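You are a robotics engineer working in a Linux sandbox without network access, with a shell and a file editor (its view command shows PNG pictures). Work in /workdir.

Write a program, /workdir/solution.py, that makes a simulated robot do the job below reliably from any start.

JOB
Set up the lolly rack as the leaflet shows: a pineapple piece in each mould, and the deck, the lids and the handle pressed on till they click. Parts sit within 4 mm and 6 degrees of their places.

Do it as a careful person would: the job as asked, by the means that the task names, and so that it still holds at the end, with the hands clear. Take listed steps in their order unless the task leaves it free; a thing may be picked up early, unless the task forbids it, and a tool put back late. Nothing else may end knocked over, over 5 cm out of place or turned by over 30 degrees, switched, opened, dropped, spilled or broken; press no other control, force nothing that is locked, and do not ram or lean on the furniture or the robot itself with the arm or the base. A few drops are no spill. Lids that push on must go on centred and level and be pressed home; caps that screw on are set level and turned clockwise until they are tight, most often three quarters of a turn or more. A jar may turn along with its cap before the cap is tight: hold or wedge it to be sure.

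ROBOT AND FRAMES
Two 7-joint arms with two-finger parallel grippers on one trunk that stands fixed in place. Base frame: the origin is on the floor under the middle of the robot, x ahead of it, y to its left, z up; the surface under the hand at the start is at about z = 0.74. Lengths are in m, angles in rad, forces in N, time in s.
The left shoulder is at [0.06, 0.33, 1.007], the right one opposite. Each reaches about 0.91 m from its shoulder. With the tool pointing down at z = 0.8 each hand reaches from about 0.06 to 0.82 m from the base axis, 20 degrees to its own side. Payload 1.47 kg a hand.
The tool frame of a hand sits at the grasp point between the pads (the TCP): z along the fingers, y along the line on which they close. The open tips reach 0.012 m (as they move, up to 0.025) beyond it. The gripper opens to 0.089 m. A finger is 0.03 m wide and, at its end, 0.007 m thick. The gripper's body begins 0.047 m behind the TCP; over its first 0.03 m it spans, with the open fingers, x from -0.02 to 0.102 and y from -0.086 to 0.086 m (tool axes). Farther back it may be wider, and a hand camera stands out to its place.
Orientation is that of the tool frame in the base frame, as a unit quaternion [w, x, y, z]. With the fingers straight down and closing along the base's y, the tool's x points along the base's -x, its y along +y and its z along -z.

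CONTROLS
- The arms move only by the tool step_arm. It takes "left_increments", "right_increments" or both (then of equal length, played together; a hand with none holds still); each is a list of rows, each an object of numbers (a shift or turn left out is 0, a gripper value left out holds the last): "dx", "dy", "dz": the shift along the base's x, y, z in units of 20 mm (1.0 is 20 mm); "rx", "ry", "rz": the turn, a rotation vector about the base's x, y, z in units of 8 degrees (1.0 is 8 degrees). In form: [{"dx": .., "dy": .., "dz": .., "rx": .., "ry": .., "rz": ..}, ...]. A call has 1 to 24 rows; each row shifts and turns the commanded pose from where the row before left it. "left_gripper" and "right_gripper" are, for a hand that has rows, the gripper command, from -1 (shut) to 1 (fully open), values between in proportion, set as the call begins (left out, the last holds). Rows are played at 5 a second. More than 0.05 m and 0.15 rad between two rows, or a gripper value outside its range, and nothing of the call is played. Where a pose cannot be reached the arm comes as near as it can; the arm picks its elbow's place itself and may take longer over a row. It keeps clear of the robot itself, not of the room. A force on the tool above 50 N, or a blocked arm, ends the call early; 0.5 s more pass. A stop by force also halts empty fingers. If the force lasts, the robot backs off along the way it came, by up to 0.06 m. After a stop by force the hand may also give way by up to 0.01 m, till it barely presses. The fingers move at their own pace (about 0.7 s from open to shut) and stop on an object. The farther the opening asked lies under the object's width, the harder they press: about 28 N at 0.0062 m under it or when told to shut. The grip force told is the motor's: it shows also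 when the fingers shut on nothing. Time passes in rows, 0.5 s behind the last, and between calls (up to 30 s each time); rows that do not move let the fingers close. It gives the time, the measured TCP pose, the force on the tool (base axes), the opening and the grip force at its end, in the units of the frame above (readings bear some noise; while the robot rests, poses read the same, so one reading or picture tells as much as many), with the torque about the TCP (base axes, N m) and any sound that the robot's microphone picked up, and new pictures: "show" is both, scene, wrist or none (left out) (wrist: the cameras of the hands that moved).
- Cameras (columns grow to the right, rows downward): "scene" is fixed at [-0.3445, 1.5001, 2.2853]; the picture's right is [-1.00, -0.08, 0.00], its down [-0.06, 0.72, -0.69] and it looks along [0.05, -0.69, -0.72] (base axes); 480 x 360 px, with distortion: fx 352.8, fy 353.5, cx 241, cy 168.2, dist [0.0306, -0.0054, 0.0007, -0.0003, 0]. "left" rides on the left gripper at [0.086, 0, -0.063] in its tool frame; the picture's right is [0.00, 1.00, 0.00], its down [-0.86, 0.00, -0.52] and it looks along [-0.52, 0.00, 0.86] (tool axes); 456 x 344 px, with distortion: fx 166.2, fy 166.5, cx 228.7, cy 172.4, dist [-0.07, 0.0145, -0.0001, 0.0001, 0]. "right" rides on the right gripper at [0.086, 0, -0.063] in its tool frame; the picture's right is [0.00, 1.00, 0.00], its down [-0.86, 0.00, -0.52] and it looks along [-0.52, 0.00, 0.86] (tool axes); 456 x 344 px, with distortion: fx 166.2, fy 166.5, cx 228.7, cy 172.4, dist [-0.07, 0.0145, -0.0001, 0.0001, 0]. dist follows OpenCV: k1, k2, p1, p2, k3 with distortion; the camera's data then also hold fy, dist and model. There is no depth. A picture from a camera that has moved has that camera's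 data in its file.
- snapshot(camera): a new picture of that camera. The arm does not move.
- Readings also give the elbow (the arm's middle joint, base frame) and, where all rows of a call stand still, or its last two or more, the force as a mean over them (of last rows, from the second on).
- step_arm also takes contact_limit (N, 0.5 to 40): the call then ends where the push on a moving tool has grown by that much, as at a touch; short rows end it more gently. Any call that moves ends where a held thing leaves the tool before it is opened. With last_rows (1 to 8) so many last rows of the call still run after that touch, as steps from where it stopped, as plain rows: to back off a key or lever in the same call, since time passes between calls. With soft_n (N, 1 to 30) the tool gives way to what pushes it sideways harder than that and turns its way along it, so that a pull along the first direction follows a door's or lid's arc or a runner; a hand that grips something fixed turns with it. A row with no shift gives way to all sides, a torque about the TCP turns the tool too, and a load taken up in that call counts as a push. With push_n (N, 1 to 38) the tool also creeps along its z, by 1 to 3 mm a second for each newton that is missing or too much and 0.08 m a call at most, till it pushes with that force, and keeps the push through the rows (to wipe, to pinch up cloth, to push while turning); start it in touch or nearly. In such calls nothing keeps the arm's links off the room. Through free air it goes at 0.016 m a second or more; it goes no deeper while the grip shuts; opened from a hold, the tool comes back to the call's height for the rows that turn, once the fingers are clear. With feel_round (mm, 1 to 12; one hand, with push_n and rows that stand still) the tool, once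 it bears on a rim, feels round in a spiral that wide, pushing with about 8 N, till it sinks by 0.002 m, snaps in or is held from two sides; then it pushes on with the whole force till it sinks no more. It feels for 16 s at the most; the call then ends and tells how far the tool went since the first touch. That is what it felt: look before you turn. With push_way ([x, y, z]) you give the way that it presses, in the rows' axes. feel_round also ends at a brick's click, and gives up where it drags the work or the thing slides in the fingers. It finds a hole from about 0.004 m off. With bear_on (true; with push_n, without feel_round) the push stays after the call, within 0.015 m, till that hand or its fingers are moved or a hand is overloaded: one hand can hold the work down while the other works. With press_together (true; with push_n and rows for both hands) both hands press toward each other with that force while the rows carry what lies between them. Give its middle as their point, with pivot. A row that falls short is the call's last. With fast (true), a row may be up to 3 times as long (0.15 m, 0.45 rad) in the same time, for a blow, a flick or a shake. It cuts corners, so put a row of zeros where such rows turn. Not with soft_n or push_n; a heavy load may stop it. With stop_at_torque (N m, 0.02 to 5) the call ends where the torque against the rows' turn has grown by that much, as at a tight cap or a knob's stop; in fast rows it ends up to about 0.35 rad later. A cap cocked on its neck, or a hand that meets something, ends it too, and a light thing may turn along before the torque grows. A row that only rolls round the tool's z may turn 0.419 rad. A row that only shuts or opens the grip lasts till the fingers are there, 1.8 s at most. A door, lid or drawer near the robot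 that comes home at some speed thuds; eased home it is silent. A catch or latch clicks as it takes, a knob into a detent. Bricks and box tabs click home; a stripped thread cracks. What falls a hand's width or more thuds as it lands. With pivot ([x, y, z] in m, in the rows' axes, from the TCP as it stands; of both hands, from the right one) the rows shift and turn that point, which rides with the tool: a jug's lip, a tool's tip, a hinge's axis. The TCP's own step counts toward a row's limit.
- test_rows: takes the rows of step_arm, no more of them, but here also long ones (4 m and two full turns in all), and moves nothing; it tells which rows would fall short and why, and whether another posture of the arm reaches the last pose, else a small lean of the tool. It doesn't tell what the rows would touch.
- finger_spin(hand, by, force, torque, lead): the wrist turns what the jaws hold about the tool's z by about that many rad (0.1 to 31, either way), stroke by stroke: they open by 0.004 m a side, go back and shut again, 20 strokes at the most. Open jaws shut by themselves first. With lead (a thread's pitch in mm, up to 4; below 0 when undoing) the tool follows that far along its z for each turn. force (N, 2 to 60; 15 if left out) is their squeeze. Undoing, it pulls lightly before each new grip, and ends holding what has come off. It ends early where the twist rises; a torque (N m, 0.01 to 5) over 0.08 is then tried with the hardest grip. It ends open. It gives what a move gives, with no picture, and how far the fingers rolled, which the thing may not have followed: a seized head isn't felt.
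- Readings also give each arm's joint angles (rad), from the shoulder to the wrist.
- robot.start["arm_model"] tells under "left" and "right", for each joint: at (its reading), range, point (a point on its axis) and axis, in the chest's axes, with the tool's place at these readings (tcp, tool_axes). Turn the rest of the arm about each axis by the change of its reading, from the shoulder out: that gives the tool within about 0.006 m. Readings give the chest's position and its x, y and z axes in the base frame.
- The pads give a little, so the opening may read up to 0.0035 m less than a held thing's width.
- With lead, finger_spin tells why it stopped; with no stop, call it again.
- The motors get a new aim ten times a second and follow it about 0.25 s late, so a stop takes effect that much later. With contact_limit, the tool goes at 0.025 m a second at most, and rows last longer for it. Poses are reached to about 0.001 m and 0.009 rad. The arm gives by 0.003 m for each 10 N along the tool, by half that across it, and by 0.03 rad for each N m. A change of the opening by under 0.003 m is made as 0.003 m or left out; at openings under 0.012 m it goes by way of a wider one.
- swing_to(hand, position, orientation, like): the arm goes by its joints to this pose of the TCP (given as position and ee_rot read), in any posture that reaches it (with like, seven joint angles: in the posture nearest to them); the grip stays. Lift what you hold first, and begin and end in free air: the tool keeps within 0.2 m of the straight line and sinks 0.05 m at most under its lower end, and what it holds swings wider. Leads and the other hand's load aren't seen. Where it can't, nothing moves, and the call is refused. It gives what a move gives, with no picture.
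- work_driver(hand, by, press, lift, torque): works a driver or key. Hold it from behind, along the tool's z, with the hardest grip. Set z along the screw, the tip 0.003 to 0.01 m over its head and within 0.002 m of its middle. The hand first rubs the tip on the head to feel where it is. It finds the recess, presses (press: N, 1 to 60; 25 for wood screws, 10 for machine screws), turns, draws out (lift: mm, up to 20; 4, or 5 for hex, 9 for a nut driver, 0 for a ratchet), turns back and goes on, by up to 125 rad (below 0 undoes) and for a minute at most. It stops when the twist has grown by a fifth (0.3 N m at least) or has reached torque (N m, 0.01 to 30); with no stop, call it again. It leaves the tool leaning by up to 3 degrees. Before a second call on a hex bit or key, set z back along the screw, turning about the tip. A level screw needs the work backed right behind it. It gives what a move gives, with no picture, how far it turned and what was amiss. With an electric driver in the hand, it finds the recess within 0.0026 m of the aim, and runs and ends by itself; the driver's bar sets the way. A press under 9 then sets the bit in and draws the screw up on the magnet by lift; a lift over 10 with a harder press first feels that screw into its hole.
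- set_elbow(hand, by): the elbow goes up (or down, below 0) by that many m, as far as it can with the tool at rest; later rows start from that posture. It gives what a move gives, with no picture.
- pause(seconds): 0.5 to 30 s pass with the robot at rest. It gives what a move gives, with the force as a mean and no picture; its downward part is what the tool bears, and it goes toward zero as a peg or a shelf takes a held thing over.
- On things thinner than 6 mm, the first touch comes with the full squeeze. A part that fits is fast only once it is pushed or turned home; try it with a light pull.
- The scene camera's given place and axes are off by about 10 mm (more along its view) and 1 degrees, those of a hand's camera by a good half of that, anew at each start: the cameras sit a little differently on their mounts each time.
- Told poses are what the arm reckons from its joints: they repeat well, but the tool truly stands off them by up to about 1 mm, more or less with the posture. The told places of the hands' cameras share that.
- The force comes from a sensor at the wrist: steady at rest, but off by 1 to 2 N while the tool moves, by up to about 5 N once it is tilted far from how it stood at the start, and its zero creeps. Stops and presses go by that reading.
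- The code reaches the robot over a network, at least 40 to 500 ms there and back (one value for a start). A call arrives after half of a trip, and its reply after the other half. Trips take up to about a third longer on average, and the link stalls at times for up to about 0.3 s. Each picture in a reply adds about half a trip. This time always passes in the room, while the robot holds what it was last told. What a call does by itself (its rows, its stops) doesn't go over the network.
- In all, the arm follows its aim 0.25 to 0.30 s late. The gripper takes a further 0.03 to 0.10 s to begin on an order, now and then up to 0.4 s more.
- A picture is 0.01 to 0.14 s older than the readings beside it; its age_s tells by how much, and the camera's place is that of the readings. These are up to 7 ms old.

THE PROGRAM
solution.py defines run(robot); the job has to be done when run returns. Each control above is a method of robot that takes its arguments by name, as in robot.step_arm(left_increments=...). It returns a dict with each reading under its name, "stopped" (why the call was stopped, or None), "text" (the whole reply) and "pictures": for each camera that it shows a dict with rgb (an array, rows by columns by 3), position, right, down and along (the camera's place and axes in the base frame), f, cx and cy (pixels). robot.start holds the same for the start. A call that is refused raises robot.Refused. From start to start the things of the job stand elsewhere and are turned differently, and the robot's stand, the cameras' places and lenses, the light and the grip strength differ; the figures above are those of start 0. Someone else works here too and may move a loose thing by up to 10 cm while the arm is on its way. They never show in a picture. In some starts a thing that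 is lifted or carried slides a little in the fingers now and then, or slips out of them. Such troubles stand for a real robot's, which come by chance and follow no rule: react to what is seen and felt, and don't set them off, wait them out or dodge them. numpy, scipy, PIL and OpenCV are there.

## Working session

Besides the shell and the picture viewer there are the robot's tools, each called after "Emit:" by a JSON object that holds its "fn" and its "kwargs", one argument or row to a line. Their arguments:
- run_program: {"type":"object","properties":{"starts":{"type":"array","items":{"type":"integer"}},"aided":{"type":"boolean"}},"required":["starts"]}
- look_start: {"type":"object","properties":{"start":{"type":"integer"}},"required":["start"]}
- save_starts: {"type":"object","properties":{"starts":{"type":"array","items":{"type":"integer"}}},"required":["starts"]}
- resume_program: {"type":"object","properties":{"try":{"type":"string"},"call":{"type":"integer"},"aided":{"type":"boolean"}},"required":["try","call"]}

Start 0 reads:
clock: 0.0
left_position: [0.3949, 0.2413, 1.0971]
left_ee_rot: [0.0, 0.0, 1.0, 0.0]
left_force: [0.0, 0.0, 0.0]
left_ft_torque: [0.0, 0.0, 0.0]
left_finger_gap: 0.0888
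left_grip_force: 0.1
left_joint angles: [1.049, -0.555, -0.571, 2.08, -0.288, 1.543, -2.583]
left_elbow: [0.026, 0.445, 1.279]
right_position: [0.3892, -0.0436, 1.0713]
right_ee_rot: [0.0, 0.0, 1.0, 0.0]
right_force: [0.0, 0.0, 0.0]
right_ft_torque: [0.0, 0.0, 0.0]
right_finger_gap: 0.0888
right_grip_force: 0.0
right_joint angles: [0.639, -0.147, 0.07, 1.901, 0.01, 1.386, -2.435]
right_elbow: [0.0648, -0.3219, 1.3049]
chest position: [-0.0001, -0.0002, 1.0071]
chest axes: [[1.0, 0.0, 0.0], [0.0, 1.0, 0.0], [0.0, 0.0, 1.0]]
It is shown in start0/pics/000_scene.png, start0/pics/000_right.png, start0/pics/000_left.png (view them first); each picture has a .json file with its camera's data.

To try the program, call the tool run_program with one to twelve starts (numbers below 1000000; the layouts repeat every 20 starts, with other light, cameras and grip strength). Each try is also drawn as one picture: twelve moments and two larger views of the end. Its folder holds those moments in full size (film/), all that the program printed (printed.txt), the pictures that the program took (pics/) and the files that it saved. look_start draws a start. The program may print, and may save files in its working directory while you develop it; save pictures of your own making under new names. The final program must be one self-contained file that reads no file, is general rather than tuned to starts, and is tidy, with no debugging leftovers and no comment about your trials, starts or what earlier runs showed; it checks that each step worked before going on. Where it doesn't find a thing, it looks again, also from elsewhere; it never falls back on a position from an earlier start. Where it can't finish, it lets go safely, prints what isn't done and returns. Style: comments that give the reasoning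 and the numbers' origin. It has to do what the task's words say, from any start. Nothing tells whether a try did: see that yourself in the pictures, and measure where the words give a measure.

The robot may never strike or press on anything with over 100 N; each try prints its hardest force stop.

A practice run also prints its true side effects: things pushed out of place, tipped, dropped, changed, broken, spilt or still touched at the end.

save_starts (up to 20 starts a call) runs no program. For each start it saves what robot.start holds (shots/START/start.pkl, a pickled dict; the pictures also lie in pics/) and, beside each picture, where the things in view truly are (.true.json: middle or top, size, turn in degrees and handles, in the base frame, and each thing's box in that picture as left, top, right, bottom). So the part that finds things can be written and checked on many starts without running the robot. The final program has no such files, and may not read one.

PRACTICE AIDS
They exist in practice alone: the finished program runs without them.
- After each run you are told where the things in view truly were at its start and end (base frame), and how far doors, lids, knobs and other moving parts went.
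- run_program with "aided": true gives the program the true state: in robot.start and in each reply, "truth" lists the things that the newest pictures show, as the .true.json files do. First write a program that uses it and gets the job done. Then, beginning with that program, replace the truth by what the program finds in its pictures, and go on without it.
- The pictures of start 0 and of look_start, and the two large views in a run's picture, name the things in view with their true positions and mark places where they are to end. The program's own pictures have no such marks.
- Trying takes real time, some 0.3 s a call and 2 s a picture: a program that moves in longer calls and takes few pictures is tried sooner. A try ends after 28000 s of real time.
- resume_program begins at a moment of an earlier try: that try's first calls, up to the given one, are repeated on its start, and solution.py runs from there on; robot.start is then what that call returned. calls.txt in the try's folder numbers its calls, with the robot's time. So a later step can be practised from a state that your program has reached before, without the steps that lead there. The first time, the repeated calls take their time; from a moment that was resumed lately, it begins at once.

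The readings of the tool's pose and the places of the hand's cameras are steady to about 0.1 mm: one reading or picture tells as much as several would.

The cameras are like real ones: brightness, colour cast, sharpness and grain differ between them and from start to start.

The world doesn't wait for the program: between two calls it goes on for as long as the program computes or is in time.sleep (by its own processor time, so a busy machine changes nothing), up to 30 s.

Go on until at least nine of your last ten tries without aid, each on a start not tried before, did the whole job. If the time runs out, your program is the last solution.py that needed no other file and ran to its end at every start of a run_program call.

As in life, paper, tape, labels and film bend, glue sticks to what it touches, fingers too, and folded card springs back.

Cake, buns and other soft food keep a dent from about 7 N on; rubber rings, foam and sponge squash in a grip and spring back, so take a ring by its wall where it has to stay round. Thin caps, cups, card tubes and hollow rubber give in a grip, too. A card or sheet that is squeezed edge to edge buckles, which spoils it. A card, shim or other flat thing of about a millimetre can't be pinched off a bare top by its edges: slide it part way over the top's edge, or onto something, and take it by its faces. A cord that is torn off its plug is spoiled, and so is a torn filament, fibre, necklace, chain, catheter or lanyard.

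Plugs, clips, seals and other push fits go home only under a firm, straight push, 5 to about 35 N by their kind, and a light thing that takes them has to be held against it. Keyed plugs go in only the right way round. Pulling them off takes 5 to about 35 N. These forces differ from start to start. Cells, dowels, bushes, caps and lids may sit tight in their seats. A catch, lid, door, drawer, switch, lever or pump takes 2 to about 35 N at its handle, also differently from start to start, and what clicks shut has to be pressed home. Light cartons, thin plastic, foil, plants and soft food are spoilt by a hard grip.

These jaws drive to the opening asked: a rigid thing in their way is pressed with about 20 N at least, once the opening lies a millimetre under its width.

```bash
cd /workdir; ls -laR . | head -50; cat start0/pics/*.json; nproc; python3 -c "import numpy, scipy, cv2; print(numpy.__version__, scipy.__version__, cv2.__version__)"
```

```text
.:
total 16
drwxr-xr-x  4 agent agent 4096 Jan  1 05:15 .
drwxr-xr-x 22 root  root  4096 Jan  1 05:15 ..
drwxr-xr-x  2 agent agent 4096 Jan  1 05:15 pics
drwxr-xr-x  3 agent agent 4096 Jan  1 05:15 start0

./pics:
total 8
drwxr-xr-x 2 agent agent 4096 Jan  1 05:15 .
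drwxr-xr-x 4 agent agent 4096 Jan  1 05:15 ..

./start0:
total 12
drwxr-xr-x 3 agent agent 4096 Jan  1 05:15 .
drwxr-xr-x 4 agent agent 4096 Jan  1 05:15 ..
drwxr-xr-x 2 agent agent 4096 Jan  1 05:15 pics

./start0/pics:
total 824
drwxr-xr-x 2 agent agent   4096 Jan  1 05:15 .
drwxr-xr-x 3 agent agent   4096 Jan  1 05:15 ..
-rw-r--r-- 1 agent agent    274 Jan  1  1970 000_left.json
-rw-r--r-- 1 agent agent 260559 Jan  1  1970 000_left.png
-rw-r--r-- 1 agent agent    275 Jan  1  1970 000_right.json
-rw-r--r-- 1 agent agent 233402 Jan  1  1970 000_right.png
-rw-r--r-- 1 agent agent    277 Jan  1  1970 000_scene.json
-rw-r--r-- 1 agent agent 323891 Jan  1  1970 000_scene.png
{"position": [0.3086, 0.2415, 1.1601], "right": [0.0009, 1.0, -0.0009], "down": [0.8562, -0.0003, 0.5167], "along": [0.5167, -0.0012, -0.8562], "f": 166.2, "cx": 228.7, "cy": 172.4, "fy": 166.5, "dist": [-0.07, 0.0145, -0.0001, 0.0001, 0], "model": "radial", "age_s": 0.026}{"position": [0.3031, -0.0444, 1.1347], "right": [0.0007, 1.0, -0.0007], "down": [0.8561, -0.0003, 0.5167], "along": [0.5167, -0.0009, -0.8561], "f": 166.2, "cx": 228.7, "cy": 172.4, "fy": 166.5, "dist": [-0.07, 0.0145, -0.0001, 0.0001, 0], "model": "radial", "age_s": 0.025}{"position": [-0.3445, 1.5001, 2.2853], "right": [-0.997, -0.0777, 0.0], "down": [-0.056, 0.7192, -0.6925], "along": [0.0538, -0.6904, -0.7214], "f": 352.8, "cx": 241.0, "cy": 168.2, "fy": 353.5, "dist": [0.0306, -0.0054, 0.0007, -0.0003, 0], "model": "radial", "age_s": 0.052}2
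2.3.5 1.16.1 4.12.0
```

View /workdir/start0/pics/000_scene.png

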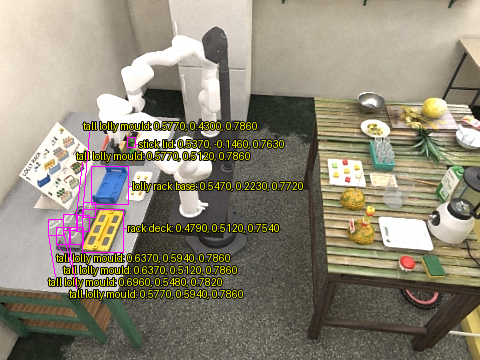

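View /workdir/start0/pics/000_right.png

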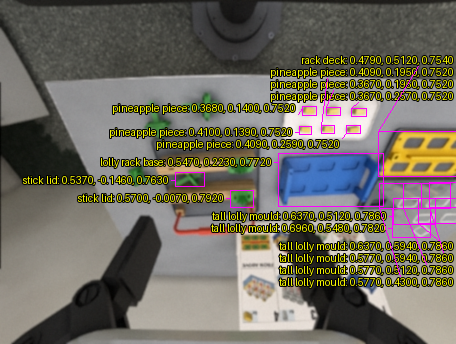

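View /workdir/start0/pics/000_left.png

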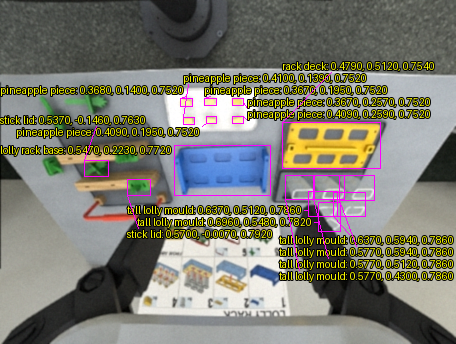

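Emit:
{"fn": "save_starts", "kwargs": {
  "starts": [0,1,2,3,4,5,6,7,8,9,10,11,12,13,14,15,16,17,18,19]
}}

```text
shots/0: start.pkl, pics/000_scene.true.json, pics/000_right.true.json, pics/000_left.true.json
shots/1: start.pkl, pics/000_scene.true.json, pics/000_right.true.json, pics/000_left.true.json
shots/2: start.pkl, pics/000_scene.true.json, pics/000_right.true.json, pics/000_left.true.json
shots/3: start.pkl, pics/000_scene.true.json, pics/000_right.true.json, pics/000_left.true.json
shots/4: start.pkl, pics/000_scene.true.json, pics/000_right.true.json, pics/000_left.true.json
shots/5: start.pkl, pics/000_scene.true.json, pics/000_right.true.json, pics/000_left.true.json
shots/6: start.pkl, pics/000_scene.true.json, pics/000_right.true.json, pics/000_left.true.json
shots/7: start.pkl, pics/000_scene.true.json, pics/000_right.true.json, pics/000_left.true.json
shots/8: start.pkl, pics/000_scene.true.json, pics/000_right.true.json, pics/000_left.true.json
shots/9: start.pkl, pics/000_scene.true.json, pics/000_right.true.json, pics/000_left.true.json
shots/10: start.pkl, pics/000_scene.true.json, pics/000_right.true.json, pics/000_left.true.json
shots/11: start.pkl, pics/000_scene.true.json, pics/000_right.true.json, pics/000_left.true.json
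shots/12: start.pkl, pics/000_scene.true.json, pics/000_right.true.json, pics/000_left.true.json
shots/13: start.pkl, pics/000_scene.true.json, pics/000_right.true.json, pics/000_left.true.json
shots/14: start.pkl, pics/000_scene.true.json, pics/000_right.true.json, pics/000_left.true.json
shots/15: start.pkl, pics/000_scene.true.json, pics/000_right.true.json, pics/000_left.true.json
shots/16: start.pkl, pics/000_scene.true.json, pics/000_right.true.json, pics/000_left.true.json
shots/17: start.pkl, pics/000_scene.true.json, pics/000_right.true.json, pics/000_left.true.json
shots/18: start.pkl, pics/000_scene.true.json, pics/000_right.true.json, pics/000_left.true.json
shots/19: start.pkl, pics/000_scene.true.json, pics/000_right.true.json, pics/000_left.true.json
```

Emit:
{"fn": "look_start", "kwargs": {
  "start": 1
}}

```text
clock: 0.0
left_position: [0.5676, 0.3347, 1.027]
left_ee_rot: [0.0, -0.002, 1.0, 0.001]
left_force: [0.0, 0.0, 0.0]
left_ft_torque: [0.0, 0.0, 0.0]
left_finger_gap: 0.0889
left_grip_force: 0.2
left_joint angles: [1.937, -0.82, -1.424, 1.691, -0.81, 1.595, -2.583]
left_elbow: [0.183, 0.507, 1.212]
right_position: [0.4449, -0.1273, 1.0473]
right_ee_rot: [-0.001, 0.001, 1.0, 0.0]
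right_force: [0.0, 0.0, 0.0]
right_ft_torque: [0.0, 0.0, 0.0]
right_finger_gap: 0.0889
right_grip_force: 0.0
right_joint angles: [0.817, -0.157, -0.307, 1.972, -0.049, 1.321, -2.615]
right_elbow: [0.074, -0.338, 1.304]
chest position: [-0.0, 0.0001, 1.0069]
chest axes: [[1.0, 0.0004, 0.0], [-0.0004, 1.0, 0.0], [0.0, 0.0, 1.0]]
pictures: runs/002_start1/pics/000_scene.png, runs/002_start1/pics/000_right.png, runs/002_start1/pics/000_left.png
```

```bash
cd /workdir; ls -R shots/0 runs; for f in shots/0/pics/*.true.json; do echo $f; cat $f; echo; done; python3 -c "
import pickle
d=pickle.load(open('shots/0/start.pkl','rb'))
for k,v in d.items():
    if k=='pictures':
        for c,p in v.items(): print(c,{a:(b if a!='rgb' else b.shape) for a,b in p.items()})
    else: print(k,repr(v))
"
```

```text
runs:
002_start1

runs/002_start1:
pics

runs/002_start1/pics:
000_left.json
000_left.png
000_right.json
000_right.png
000_scene.json
000_scene.png

shots/0:
pics
start.pkl

shots/0/pics:
000_left.json
000_left.png
000_left.true.json
000_right.json
000_right.png
000_right.true.json
000_scene.json
000_scene.png
000_scene.true.json
shots/0/pics/000_left.true.json
{"time_s": 0.0, "things": [{"name": "lolly rack base", "centre": [0.547, 0.223, 0.772], "size": [0.24, 0.13, 0.064], "yaw": -88.0, "tilt": 0, "foot_top_z": [0.74, 0.804], "box": [174, 145, 270, 195]}, {"name": "tall lolly mould", "centre": [0.637, 0.594, 0.786], "size": [0.054, 0.032, 0.085], "yaw": -90.0, "tilt": 0, "foot_top_z": [0.744, 0.829], "box": [333, 192, 365, 216]}, {"name": "pineapple piece", "centre": [0.367, 0.257, 0.752], "size": [0.024, 0.014, 0.016], "yaw": -89.0, "tilt": 0, "foot_top_z": [0.744, 0.76], "box": [232, 98, 243, 105]}, {"name": "tall lolly mould", "centre": [0.637, 0.512, 0.786], "size": [0.054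, 0.032, 0.085], "yaw": -90.0, "tilt": 0, "foot_top_z": [0.744, 0.829], "box": [308, 191, 337, 216]}, {"name": "pineapple piece", "centre": [0.367, 0.195, 0.752], "size": [0.024, 0.014, 0.016], "yaw": 97.0, "tilt": 0, "foot_top_z": [0.744, 0.76], "box": [204, 98, 216, 105]}, {"name": "tall lolly mould", "centre": [0.696, 0.548, 0.782], "size": [0.054, 0.032, 0.085], "yaw": 56.0, "tilt": 0, "foot_top_z": [0.74, 0.825], "box": [318, 202, 340, 231]}, {"name": "pineapple piece", "centre": [0.368, 0.14, 0.752], "size": [0.024, 0.014, 0.016], "yaw": -98.0, "tilt": 0, "foot_top_z": [0.744, 0.76], "box": [180, 98, 192, 106]}, {"name": "tall lolly mould", "centre": [0.577, 0.594, 0.786], "size": [0.054, 0.032, 0.085], "yaw": -90.0, "tilt": 0, "foot_top_z": [0.744, 0.829], "box": [339, 175, 374, 200]}, {"name": "pineapple piece", "centre": [0.409, 0.259, 0.752], "size": [0.024, 0.014, 0.016], "yaw": 98.0, "tilt": 0, "foot_top_z": [0.744, 0.76], "box": [232, 116, 243, 123]}, {"name": "tall lolly mould", "centre": [0.577, 0.512, 0.786], "size": [0.054, 0.032, 0.085], "yaw": -90.0, "tilt": 0, "foot_top_z": [0.744, 0.829], "box": [313, 175, 344, 199]}, {"name": "pineapple piece", "centre": [0.409, 0.195, 0.752], "size": [0.024, 0.014, 0.016], "yaw": -91.0, "tilt": 0, "foot_top_z": [0.744, 0.76], "box": [206, 116, 216, 123]}, {"name": "tall lolly mould", "centre": [0.577, 0.43, 0.786], "size": [0.054, 0.032, 0.085], "yaw": -90.0, "tilt": 0, "foot_top_z": [0.744, 0.829], "box": [285, 175, 314, 199]}, {"name": "pineapple piece", "centre": [0.41, 0.139, 0.752], "size": [0.024, 0.014, 0.016], "yaw": 86.0, "tilt": 0, "foot_top_z": [0.744, 0.76], "box": [183, 117, 194, 124]}, {"name": "rack deck", "centre": [0.479, 0.512, 0.754], "size": [0.24, 0.13, 0.021], "yaw": -90.0, "tilt": 0, "foot_top_z":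 [0.744, 0.765], "box": [282, 122, 380, 168]}, {"name": "stick lid", "centre": [0.57, -0.007, 0.792], "size": [0.058, 0.036, 0.089], "yaw": -85.0, "tilt": 0, "foot_top_z": [0.748, 0.837], "box": [127, 179, 150, 195]}, {"name": "stick lid", "centre": [0.537, -0.146, 0.763], "size": [0.058, 0.036, 0.089], "yaw": -152.0, "tilt": 96, "foot_top_z": [0.74, 0.786], "box": [84, 160, 108, 176]}]}
shots/0/pics/000_right.true.json
{"time_s": 0.0, "things": [{"name": "lolly rack base", "centre": [0.547, 0.223, 0.772], "size": [0.24, 0.13, 0.064], "yaw": -88.0, "tilt": 0, "foot_top_z": [0.74, 0.804], "box": [278, 153, 383, 206]}, {"name": "tall lolly mould", "centre": [0.637, 0.594, 0.786], "size": [0.054, 0.032, 0.085], "yaw": -90.0, "tilt": 0, "foot_top_z": [0.744, 0.829], "box": [418, 198, 458, 223]}, {"name": "pineapple piece", "centre": [0.367, 0.257, 0.752], "size": [0.024, 0.014, 0.016], "yaw": -89.0, "tilt": 0, "foot_top_z": [0.744, 0.76], "box": [351, 108, 366, 116]}, {"name": "tall lolly mould", "centre": [0.637, 0.512, 0.786], "size": [0.054, 0.032, 0.085], "yaw": -90.0, "tilt": 0, "foot_top_z": [0.744, 0.829], "box": [393, 198, 435, 224]}, {"name": "pineapple piece", "centre": [0.367, 0.195, 0.752], "size": [0.024, 0.014, 0.016], "yaw": 97.0, "tilt": 0, "foot_top_z": [0.744, 0.76], "box": [326, 107, 340, 115]}, {"name": "tall lolly mould", "centre": [0.696, 0.548, 0.782], "size": [0.054, 0.032, 0.085], "yaw": 56.0, "tilt": 0, "foot_top_z": [0.74, 0.825], "box": [392, 208, 430, 237]}, {"name": "pineapple piece", "centre": [0.368, 0.14, 0.752], "size": [0.024, 0.014, 0.016], "yaw": -98.0, "tilt": 0, "foot_top_z": [0.744, 0.76], "box": [302, 106, 316, 115]}, {"name": "tall lolly mould", "centre": [0.577, 0.594, 0.786], "size": [0.054, 0.032, 0.085], "yaw": -90.0, "tilt": 0,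 "foot_top_z": [0.744, 0.829], "box": [429, 182, 458, 207]}, {"name": "pineapple piece", "centre": [0.409, 0.259, 0.752], "size": [0.024, 0.014, 0.016], "yaw": 98.0, "tilt": 0, "foot_top_z": [0.744, 0.76], "box": [346, 125, 360, 133]}, {"name": "tall lolly mould", "centre": [0.577, 0.512, 0.786], "size": [0.054, 0.032, 0.085], "yaw": -90.0, "tilt": 0, "foot_top_z": [0.744, 0.829], "box": [403, 183, 450, 208]}, {"name": "pineapple piece", "centre": [0.409, 0.195, 0.752], "size": [0.024, 0.014, 0.016], "yaw": -91.0, "tilt": 0, "foot_top_z": [0.744, 0.76], "box": [321, 125, 334, 133]}, {"name": "tall lolly mould", "centre": [0.577, 0.43, 0.786], "size": [0.054, 0.032, 0.085], "yaw": -90.0, "tilt": 0, "foot_top_z": [0.744, 0.829], "box": [379, 183, 421, 208]}, {"name": "pineapple piece", "centre": [0.41, 0.139, 0.752], "size": [0.024, 0.014, 0.016], "yaw": 86.0, "tilt": 0, "foot_top_z": [0.744, 0.76], "box": [299, 126, 311, 134]}, {"name": "rack deck", "centre": [0.479, 0.512, 0.754], "size": [0.24, 0.13, 0.021], "yaw": -90.0, "tilt": 0, "foot_top_z": [0.744, 0.765], "box": [378, 131, 458, 176]}, {"name": "stick lid", "centre": [0.57, -0.007, 0.792], "size": [0.058, 0.036, 0.089], "yaw": -85.0, "tilt": 0, "foot_top_z": [0.748, 0.837], "box": [230, 190, 253, 207]}, {"name": "stick lid", "centre": [0.537, -0.146, 0.763], "size": [0.058, 0.036, 0.089], "yaw": -152.0, "tilt": 96, "foot_top_z": [0.74, 0.786], "box": [175, 172, 204, 186]}]}
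shots/0/pics/000_scene.true.json
{"time_s": 0.0, "things": [{"name": "lolly rack base", "centre": [0.547, 0.223, 0.772], "size": [0.24, 0.13, 0.064], "yaw": -88.0, "tilt": 0, "foot_top_z": [0.74, 0.804], "box": [91, 166, 128, 204]}, {"name": "tall lolly mould", "centre": [0.637, 0.594, 0.786], "size": [0.054, 0.032, 0.085], "yaw": -90.0, "tilt": 0, "foot_top_z": [0.744, 0.829], "box": [56, 227, 70, 244]}, {"name": "pineapple piece", "centre": [0.367, 0.257, 0.752], "size": [0.024, 0.014, 0.016], "yaw": -89.0, "tilt": 0, "foot_top_z": [0.744, 0.76]}, {"name": "tall lolly mould", "centre": [0.637, 0.512, 0.786], "size": [0.054, 0.032, 0.085], "yaw": -90.0, "tilt": 0, "foot_top_z": [0.744, 0.829], "box": [63, 214, 77, 230]}, {"name": "pineapple piece", "centre": [0.367, 0.195, 0.752], "size": [0.024, 0.014, 0.016], "yaw": 97.0, "tilt": 0, "foot_top_z": [0.744, 0.76]}, {"name": "tall lolly mould", "centre": [0.696, 0.548, 0.782], "size": [0.054, 0.032, 0.085], "yaw": 56.0, "tilt": 0, "foot_top_z": [0.74, 0.825], "box": [48, 219, 63, 235]}, {"name": "pineapple piece", "centre": [0.368, 0.14, 0.752], "size": [0.024, 0.014, 0.016], "yaw": -98.0, "tilt": 0, "foot_top_z": [0.744, 0.76]}, {"name": "tall lolly mould", "centre": [0.577, 0.594, 0.786], "size": [0.054, 0.032, 0.085], "yaw": -90.0, "tilt": 0, "foot_top_z": [0.744, 0.829], "box": [69, 227, 83, 244]}, {"name": "pineapple piece", "centre": [0.409, 0.259, 0.752], "size": [0.024, 0.014, 0.016], "yaw": 98.0, "tilt": 0, "foot_top_z": [0.744, 0.76]}, {"name": "tall lolly mould", "centre": [0.577, 0.512, 0.786], "size": [0.054, 0.032, 0.085], "yaw": -90.0, "tilt": 0, "foot_top_z": [0.744, 0.829], "box": [76, 215, 89, 231]}, {"name": "pineapple piece", "centre": [0.409, 0.195, 0.752], "size": [0.024, 0.014, 0.016], "yaw": -91.0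, "tilt": 0, "foot_top_z": [0.744, 0.76]}, {"name": "tall lolly mould", "centre": [0.577, 0.43, 0.786], "size": [0.054, 0.032, 0.085], "yaw": -90.0, "tilt": 0, "foot_top_z": [0.744, 0.829], "box": [83, 202, 95, 217]}, {"name": "pineapple piece", "centre": [0.41, 0.139, 0.752], "size": [0.024, 0.014, 0.016], "yaw": 86.0, "tilt": 0, "foot_top_z": [0.744, 0.76]}, {"name": "rack deck", "centre": [0.479, 0.512, 0.754], "size": [0.24, 0.13, 0.021], "yaw": -90.0, "tilt": 0, "foot_top_z": [0.744, 0.765], "box": [82, 209, 123, 252]}, {"name": "stick lid", "centre": [0.57, -0.007, 0.792], "size": [0.058, 0.036, 0.089], "yaw": -85.0, "tilt": 0, "foot_top_z": [0.748, 0.837]}, {"name": "stick lid", "centre": [0.537, -0.146, 0.763], "size": [0.058, 0.036, 0.089], "yaw": -152.0, "tilt": 96, "foot_top_z": [0.74, 0.786], "box": [127, 137, 135, 147]}]}
stopped None
text 'clock: 0.0\nleft_position: [0.3949, 0.2413, 1.0971]\nleft_ee_rot: [0.0, 0.0, 1.0, 0.0]\nleft_force: [0.0, 0.0, 0.0]\nleft_ft_torque: [0.0, 0.0, 0.0]\nleft_finger_gap: 0.0888\nleft_grip_force: 0.1\nleft_joint angles: [1.049, -0.555, -0.571, 2.08, -0.288, 1.543, -2.583]\nleft_elbow: [0.026, 0.445, 1.279]\nright_position: [0.3892, -0.0436, 1.0713]\nright_ee_rot: [0.0, 0.0, 1.0, 0.0]\nright_force: [0.0, 0.0, 0.0]\nright_ft_torque: [0.0, 0.0, 0.0]\nright_finger_gap: 0.0888\nright_grip_force: 0.0\nright_joint angles: [0.639, -0.147, 0.07, 1.901, 0.01, 1.386, -2.435]\nright_elbow: [0.0648, -0.3219, 1.3049]\nchest position: [-0.0001, -0.0002, 1.0071]\nchest axes: [[1.0, 0.0, 0.0], [0.0, 1.0, 0.0], [0.0, 0.0, 1.0]]'
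clock 0.0
left_position [0.3949, 0.2413, 1.0971]
left_ee_rot [0.0, 0.0, 1.0, 0.0]
left_force [0.0, 0.0, 0.0]
left_ft_torque [0.0, 0.0, 0.0]
left_finger_gap 0.0888
left_grip_force 0.1
left_joint angles [1.049, -0.555, -0.571, 2.08, -0.288, 1.543, -2.583]
left_elbow [0.026, 0.445, 1.279]
right_position [0.3892, -0.0436, 1.0713]
right_ee_rot [0.0, 0.0, 1.0, 0.0]
right_force [0.0, 0.0, 0.0]
right_ft_torque [0.0, 0.0, 0.0]
right_finger_gap 0.0888
right_grip_force 0.0
right_joint angles [0.639, -0.147, 0.07, 1.901, 0.01, 1.386, -2.435]
right_elbow [0.0648, -0.3219, 1.3049]
chest position [-0.0001, -0.0002, 1.0071]
chest axes [[1.0, 0.0, 0.0], [0.0, 1.0, 0.0], [0.0, 0.0, 1.0]]
scene {'position': array([-0.3445,  1.5001,  2.2853]), 'right': array([-0.997 , -0.0777,  0.    ]), 'down': array([-0.056 ,  0.7192, -0.6925]), 'along': array([ 0.0538, -0.6904, -0.7214]), 'f': 352.8, 'cx': 241.0, 'cy': 168.2, 'fy': 353.5, 'dist': array([ 0.0306, -0.0054,  0.0007, -0.0003,  0.    ]), 'model': 'radial', 'age_s': 0.052, 'rgb': (360, 480, 3)}
right {'position': array([ 0.3031, -0.0444,  1.1347]), 'right': array([ 7.e-04,  1.e+00, -7.e-04]), 'down': array([ 8.561e-01, -3.000e-04,  5.167e-01]), 'along': array([ 0.5167, -0.0009, -0.8561]), 'f': 166.2, 'cx': 228.7, 'cy': 172.4, 'fy': 166.5, 'dist': array([-0.07  ,  0.0145, -0.0001,  0.0001,  0.    ]), 'model': 'radial', 'age_s': 0.025, 'rgb': (344, 456, 3)}
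left {'position': array([0.3086, 0.2415, 1.1601]), 'right': array([ 9.e-04,  1.e+00, -9.e-04]), 'down': array([ 8.562e-01, -3.000e-04,  5.167e-01]), 'along': array([ 0.5167, -0.0012, -0.8562]), 'f': 166.2, 'cx': 228.7, 'cy': 172.4, 'fy': 166.5, 'dist': array([-0.07  ,  0.0145, -0.0001,  0.0001,  0.    ]), 'model': 'radial', 'age_s': 0.026, 'rgb': (344, 456, 3)}
arm_model {'left': {'at': [1.04877, -0.55414, -0.57037, 2.08043, -0.28868, 1.54217, -2.58396], 'range': [[-3.05433, 3.05433], [-2.02458, 2.05949], [-3.05433, 3.05433], [-0.05236, 3.15905], [-3.05433, 3.05433], [-1.65806, 3.10669], [-3.05433, 3.05433]], 'point': [[0.06, 0.33, 0.0], [0.06, 0.33, 0.0], [-0.0169, 0.4637, 0.2492], [0.0264, 0.4452, 0.2724], [0.3303, 0.2816, 0.337], [0.3303, 0.2816, 0.337], [0.3949, 0.2413, 0.24]], 'axis': [[0.0, 0.0, -1.0], [0.8668, 0.4986, 0.0], [0.2624, -0.4562, -0.8503], [0.5007, 0.8176, -0.2841], [-0.8481, 0.5292, 0.0282], [0.5294, 0.8484, 0.0004], [-0.0006, -0.0001, 1.0]], 'slides': [False, False, False, False, False, False, False], 'tcp': [0.395, 0.2413, 0.0903], 'tool_axes': [[-1.0, 0.0002, -0.0006], [0.0002, 1.0, 0.0001], [0.0006, 0.0001, -1.0]]}, 'right': {'at': [0.63931, -0.14626, 0.07016, 1.90066, 0.01065, 1.38632, -2.43491], 'range': [[-3.05433, 3.05433], [-2.02458, 2.05949], [-3.05433, 3.05433], [-0.05236, 3.15905], [-3.05433, 3.05433], [-1.65806, 3.10669], [-3.05433, 3.05433]], 'point': [[0.06, -0.33, 0.0], [0.06, -0.33, 0.0], [0.0257, -0.3555, 0.2899], [0.0651, -0.3216, 0.2975], [0.3314, -0.0931, 0.311], [0.3314, -0.0931, 0.311], [0.3892, -0.0437, 0.2141]], 'axis': [[0.0, 0.0, 1.0], [-0.5966, 0.8025, 0.0], [-0.117, -0.087, 0.9893], [-0.6509, 0.7591, -0.0102], [0.7476, 0.6385, -0.1829], [-0.6494, 0.7604, 0.0002], [0.0002, 0.0005, -1.0]], 'slides': [False, False, False, False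, False, False, False], 'tcp': [0.3893, -0.0436, 0.0643], 'tool_axes': [[-1.0, -0.0001, -0.0002], [-0.0001, 1.0, 0.0005], [0.0002, 0.0005, -1.0]]}}
```

```bash
cd /workdir; mkdir -p v; cat > sheet.py <<'E'
import sys,pickle,cv2,numpy as np
ids=[int(a) for a in sys.argv[2:]]
rows=[]
for i in ids:
    d=pickle.load(open(f'shots/{i}/start.pkl','rb'))
    ims=[]
    for c in ['scene','left','right']:
        im=d['pictures'][c]['rgb'][:,:,::-1]
        o=np.zeros((360,480,3),np.uint8);o[:im.shape[0],:im.shape[1]]=im
        ims.append(o)
    r=np.hstack(ims); cv2.putText(r,str(i),(5,25),0,1,(0,0,255),2)
    rows.append(r)
cv2.imwrite(sys.argv[1],np.vstack(rows))
E
python3 sheet.py v/a.png 0 1 2 3;python3 sheet.py v/b.png 4 5 6 7;python3 sheet.py v/c.png 8 9 10 11;python3 sheet.py v/d.png 12 13 14 15;python3 sheet.py v/e.png 16 17 18 19
python3 -c "
import cv2
im=cv2.imread('shots/0/pics/000_left.png'); cv2.imwrite('v/l0.png',cv2.resize(im,None,fx=3.5,fy=3.5,interpolation=cv2.INTER_CUBIC))"
```

```text
(no output)
```

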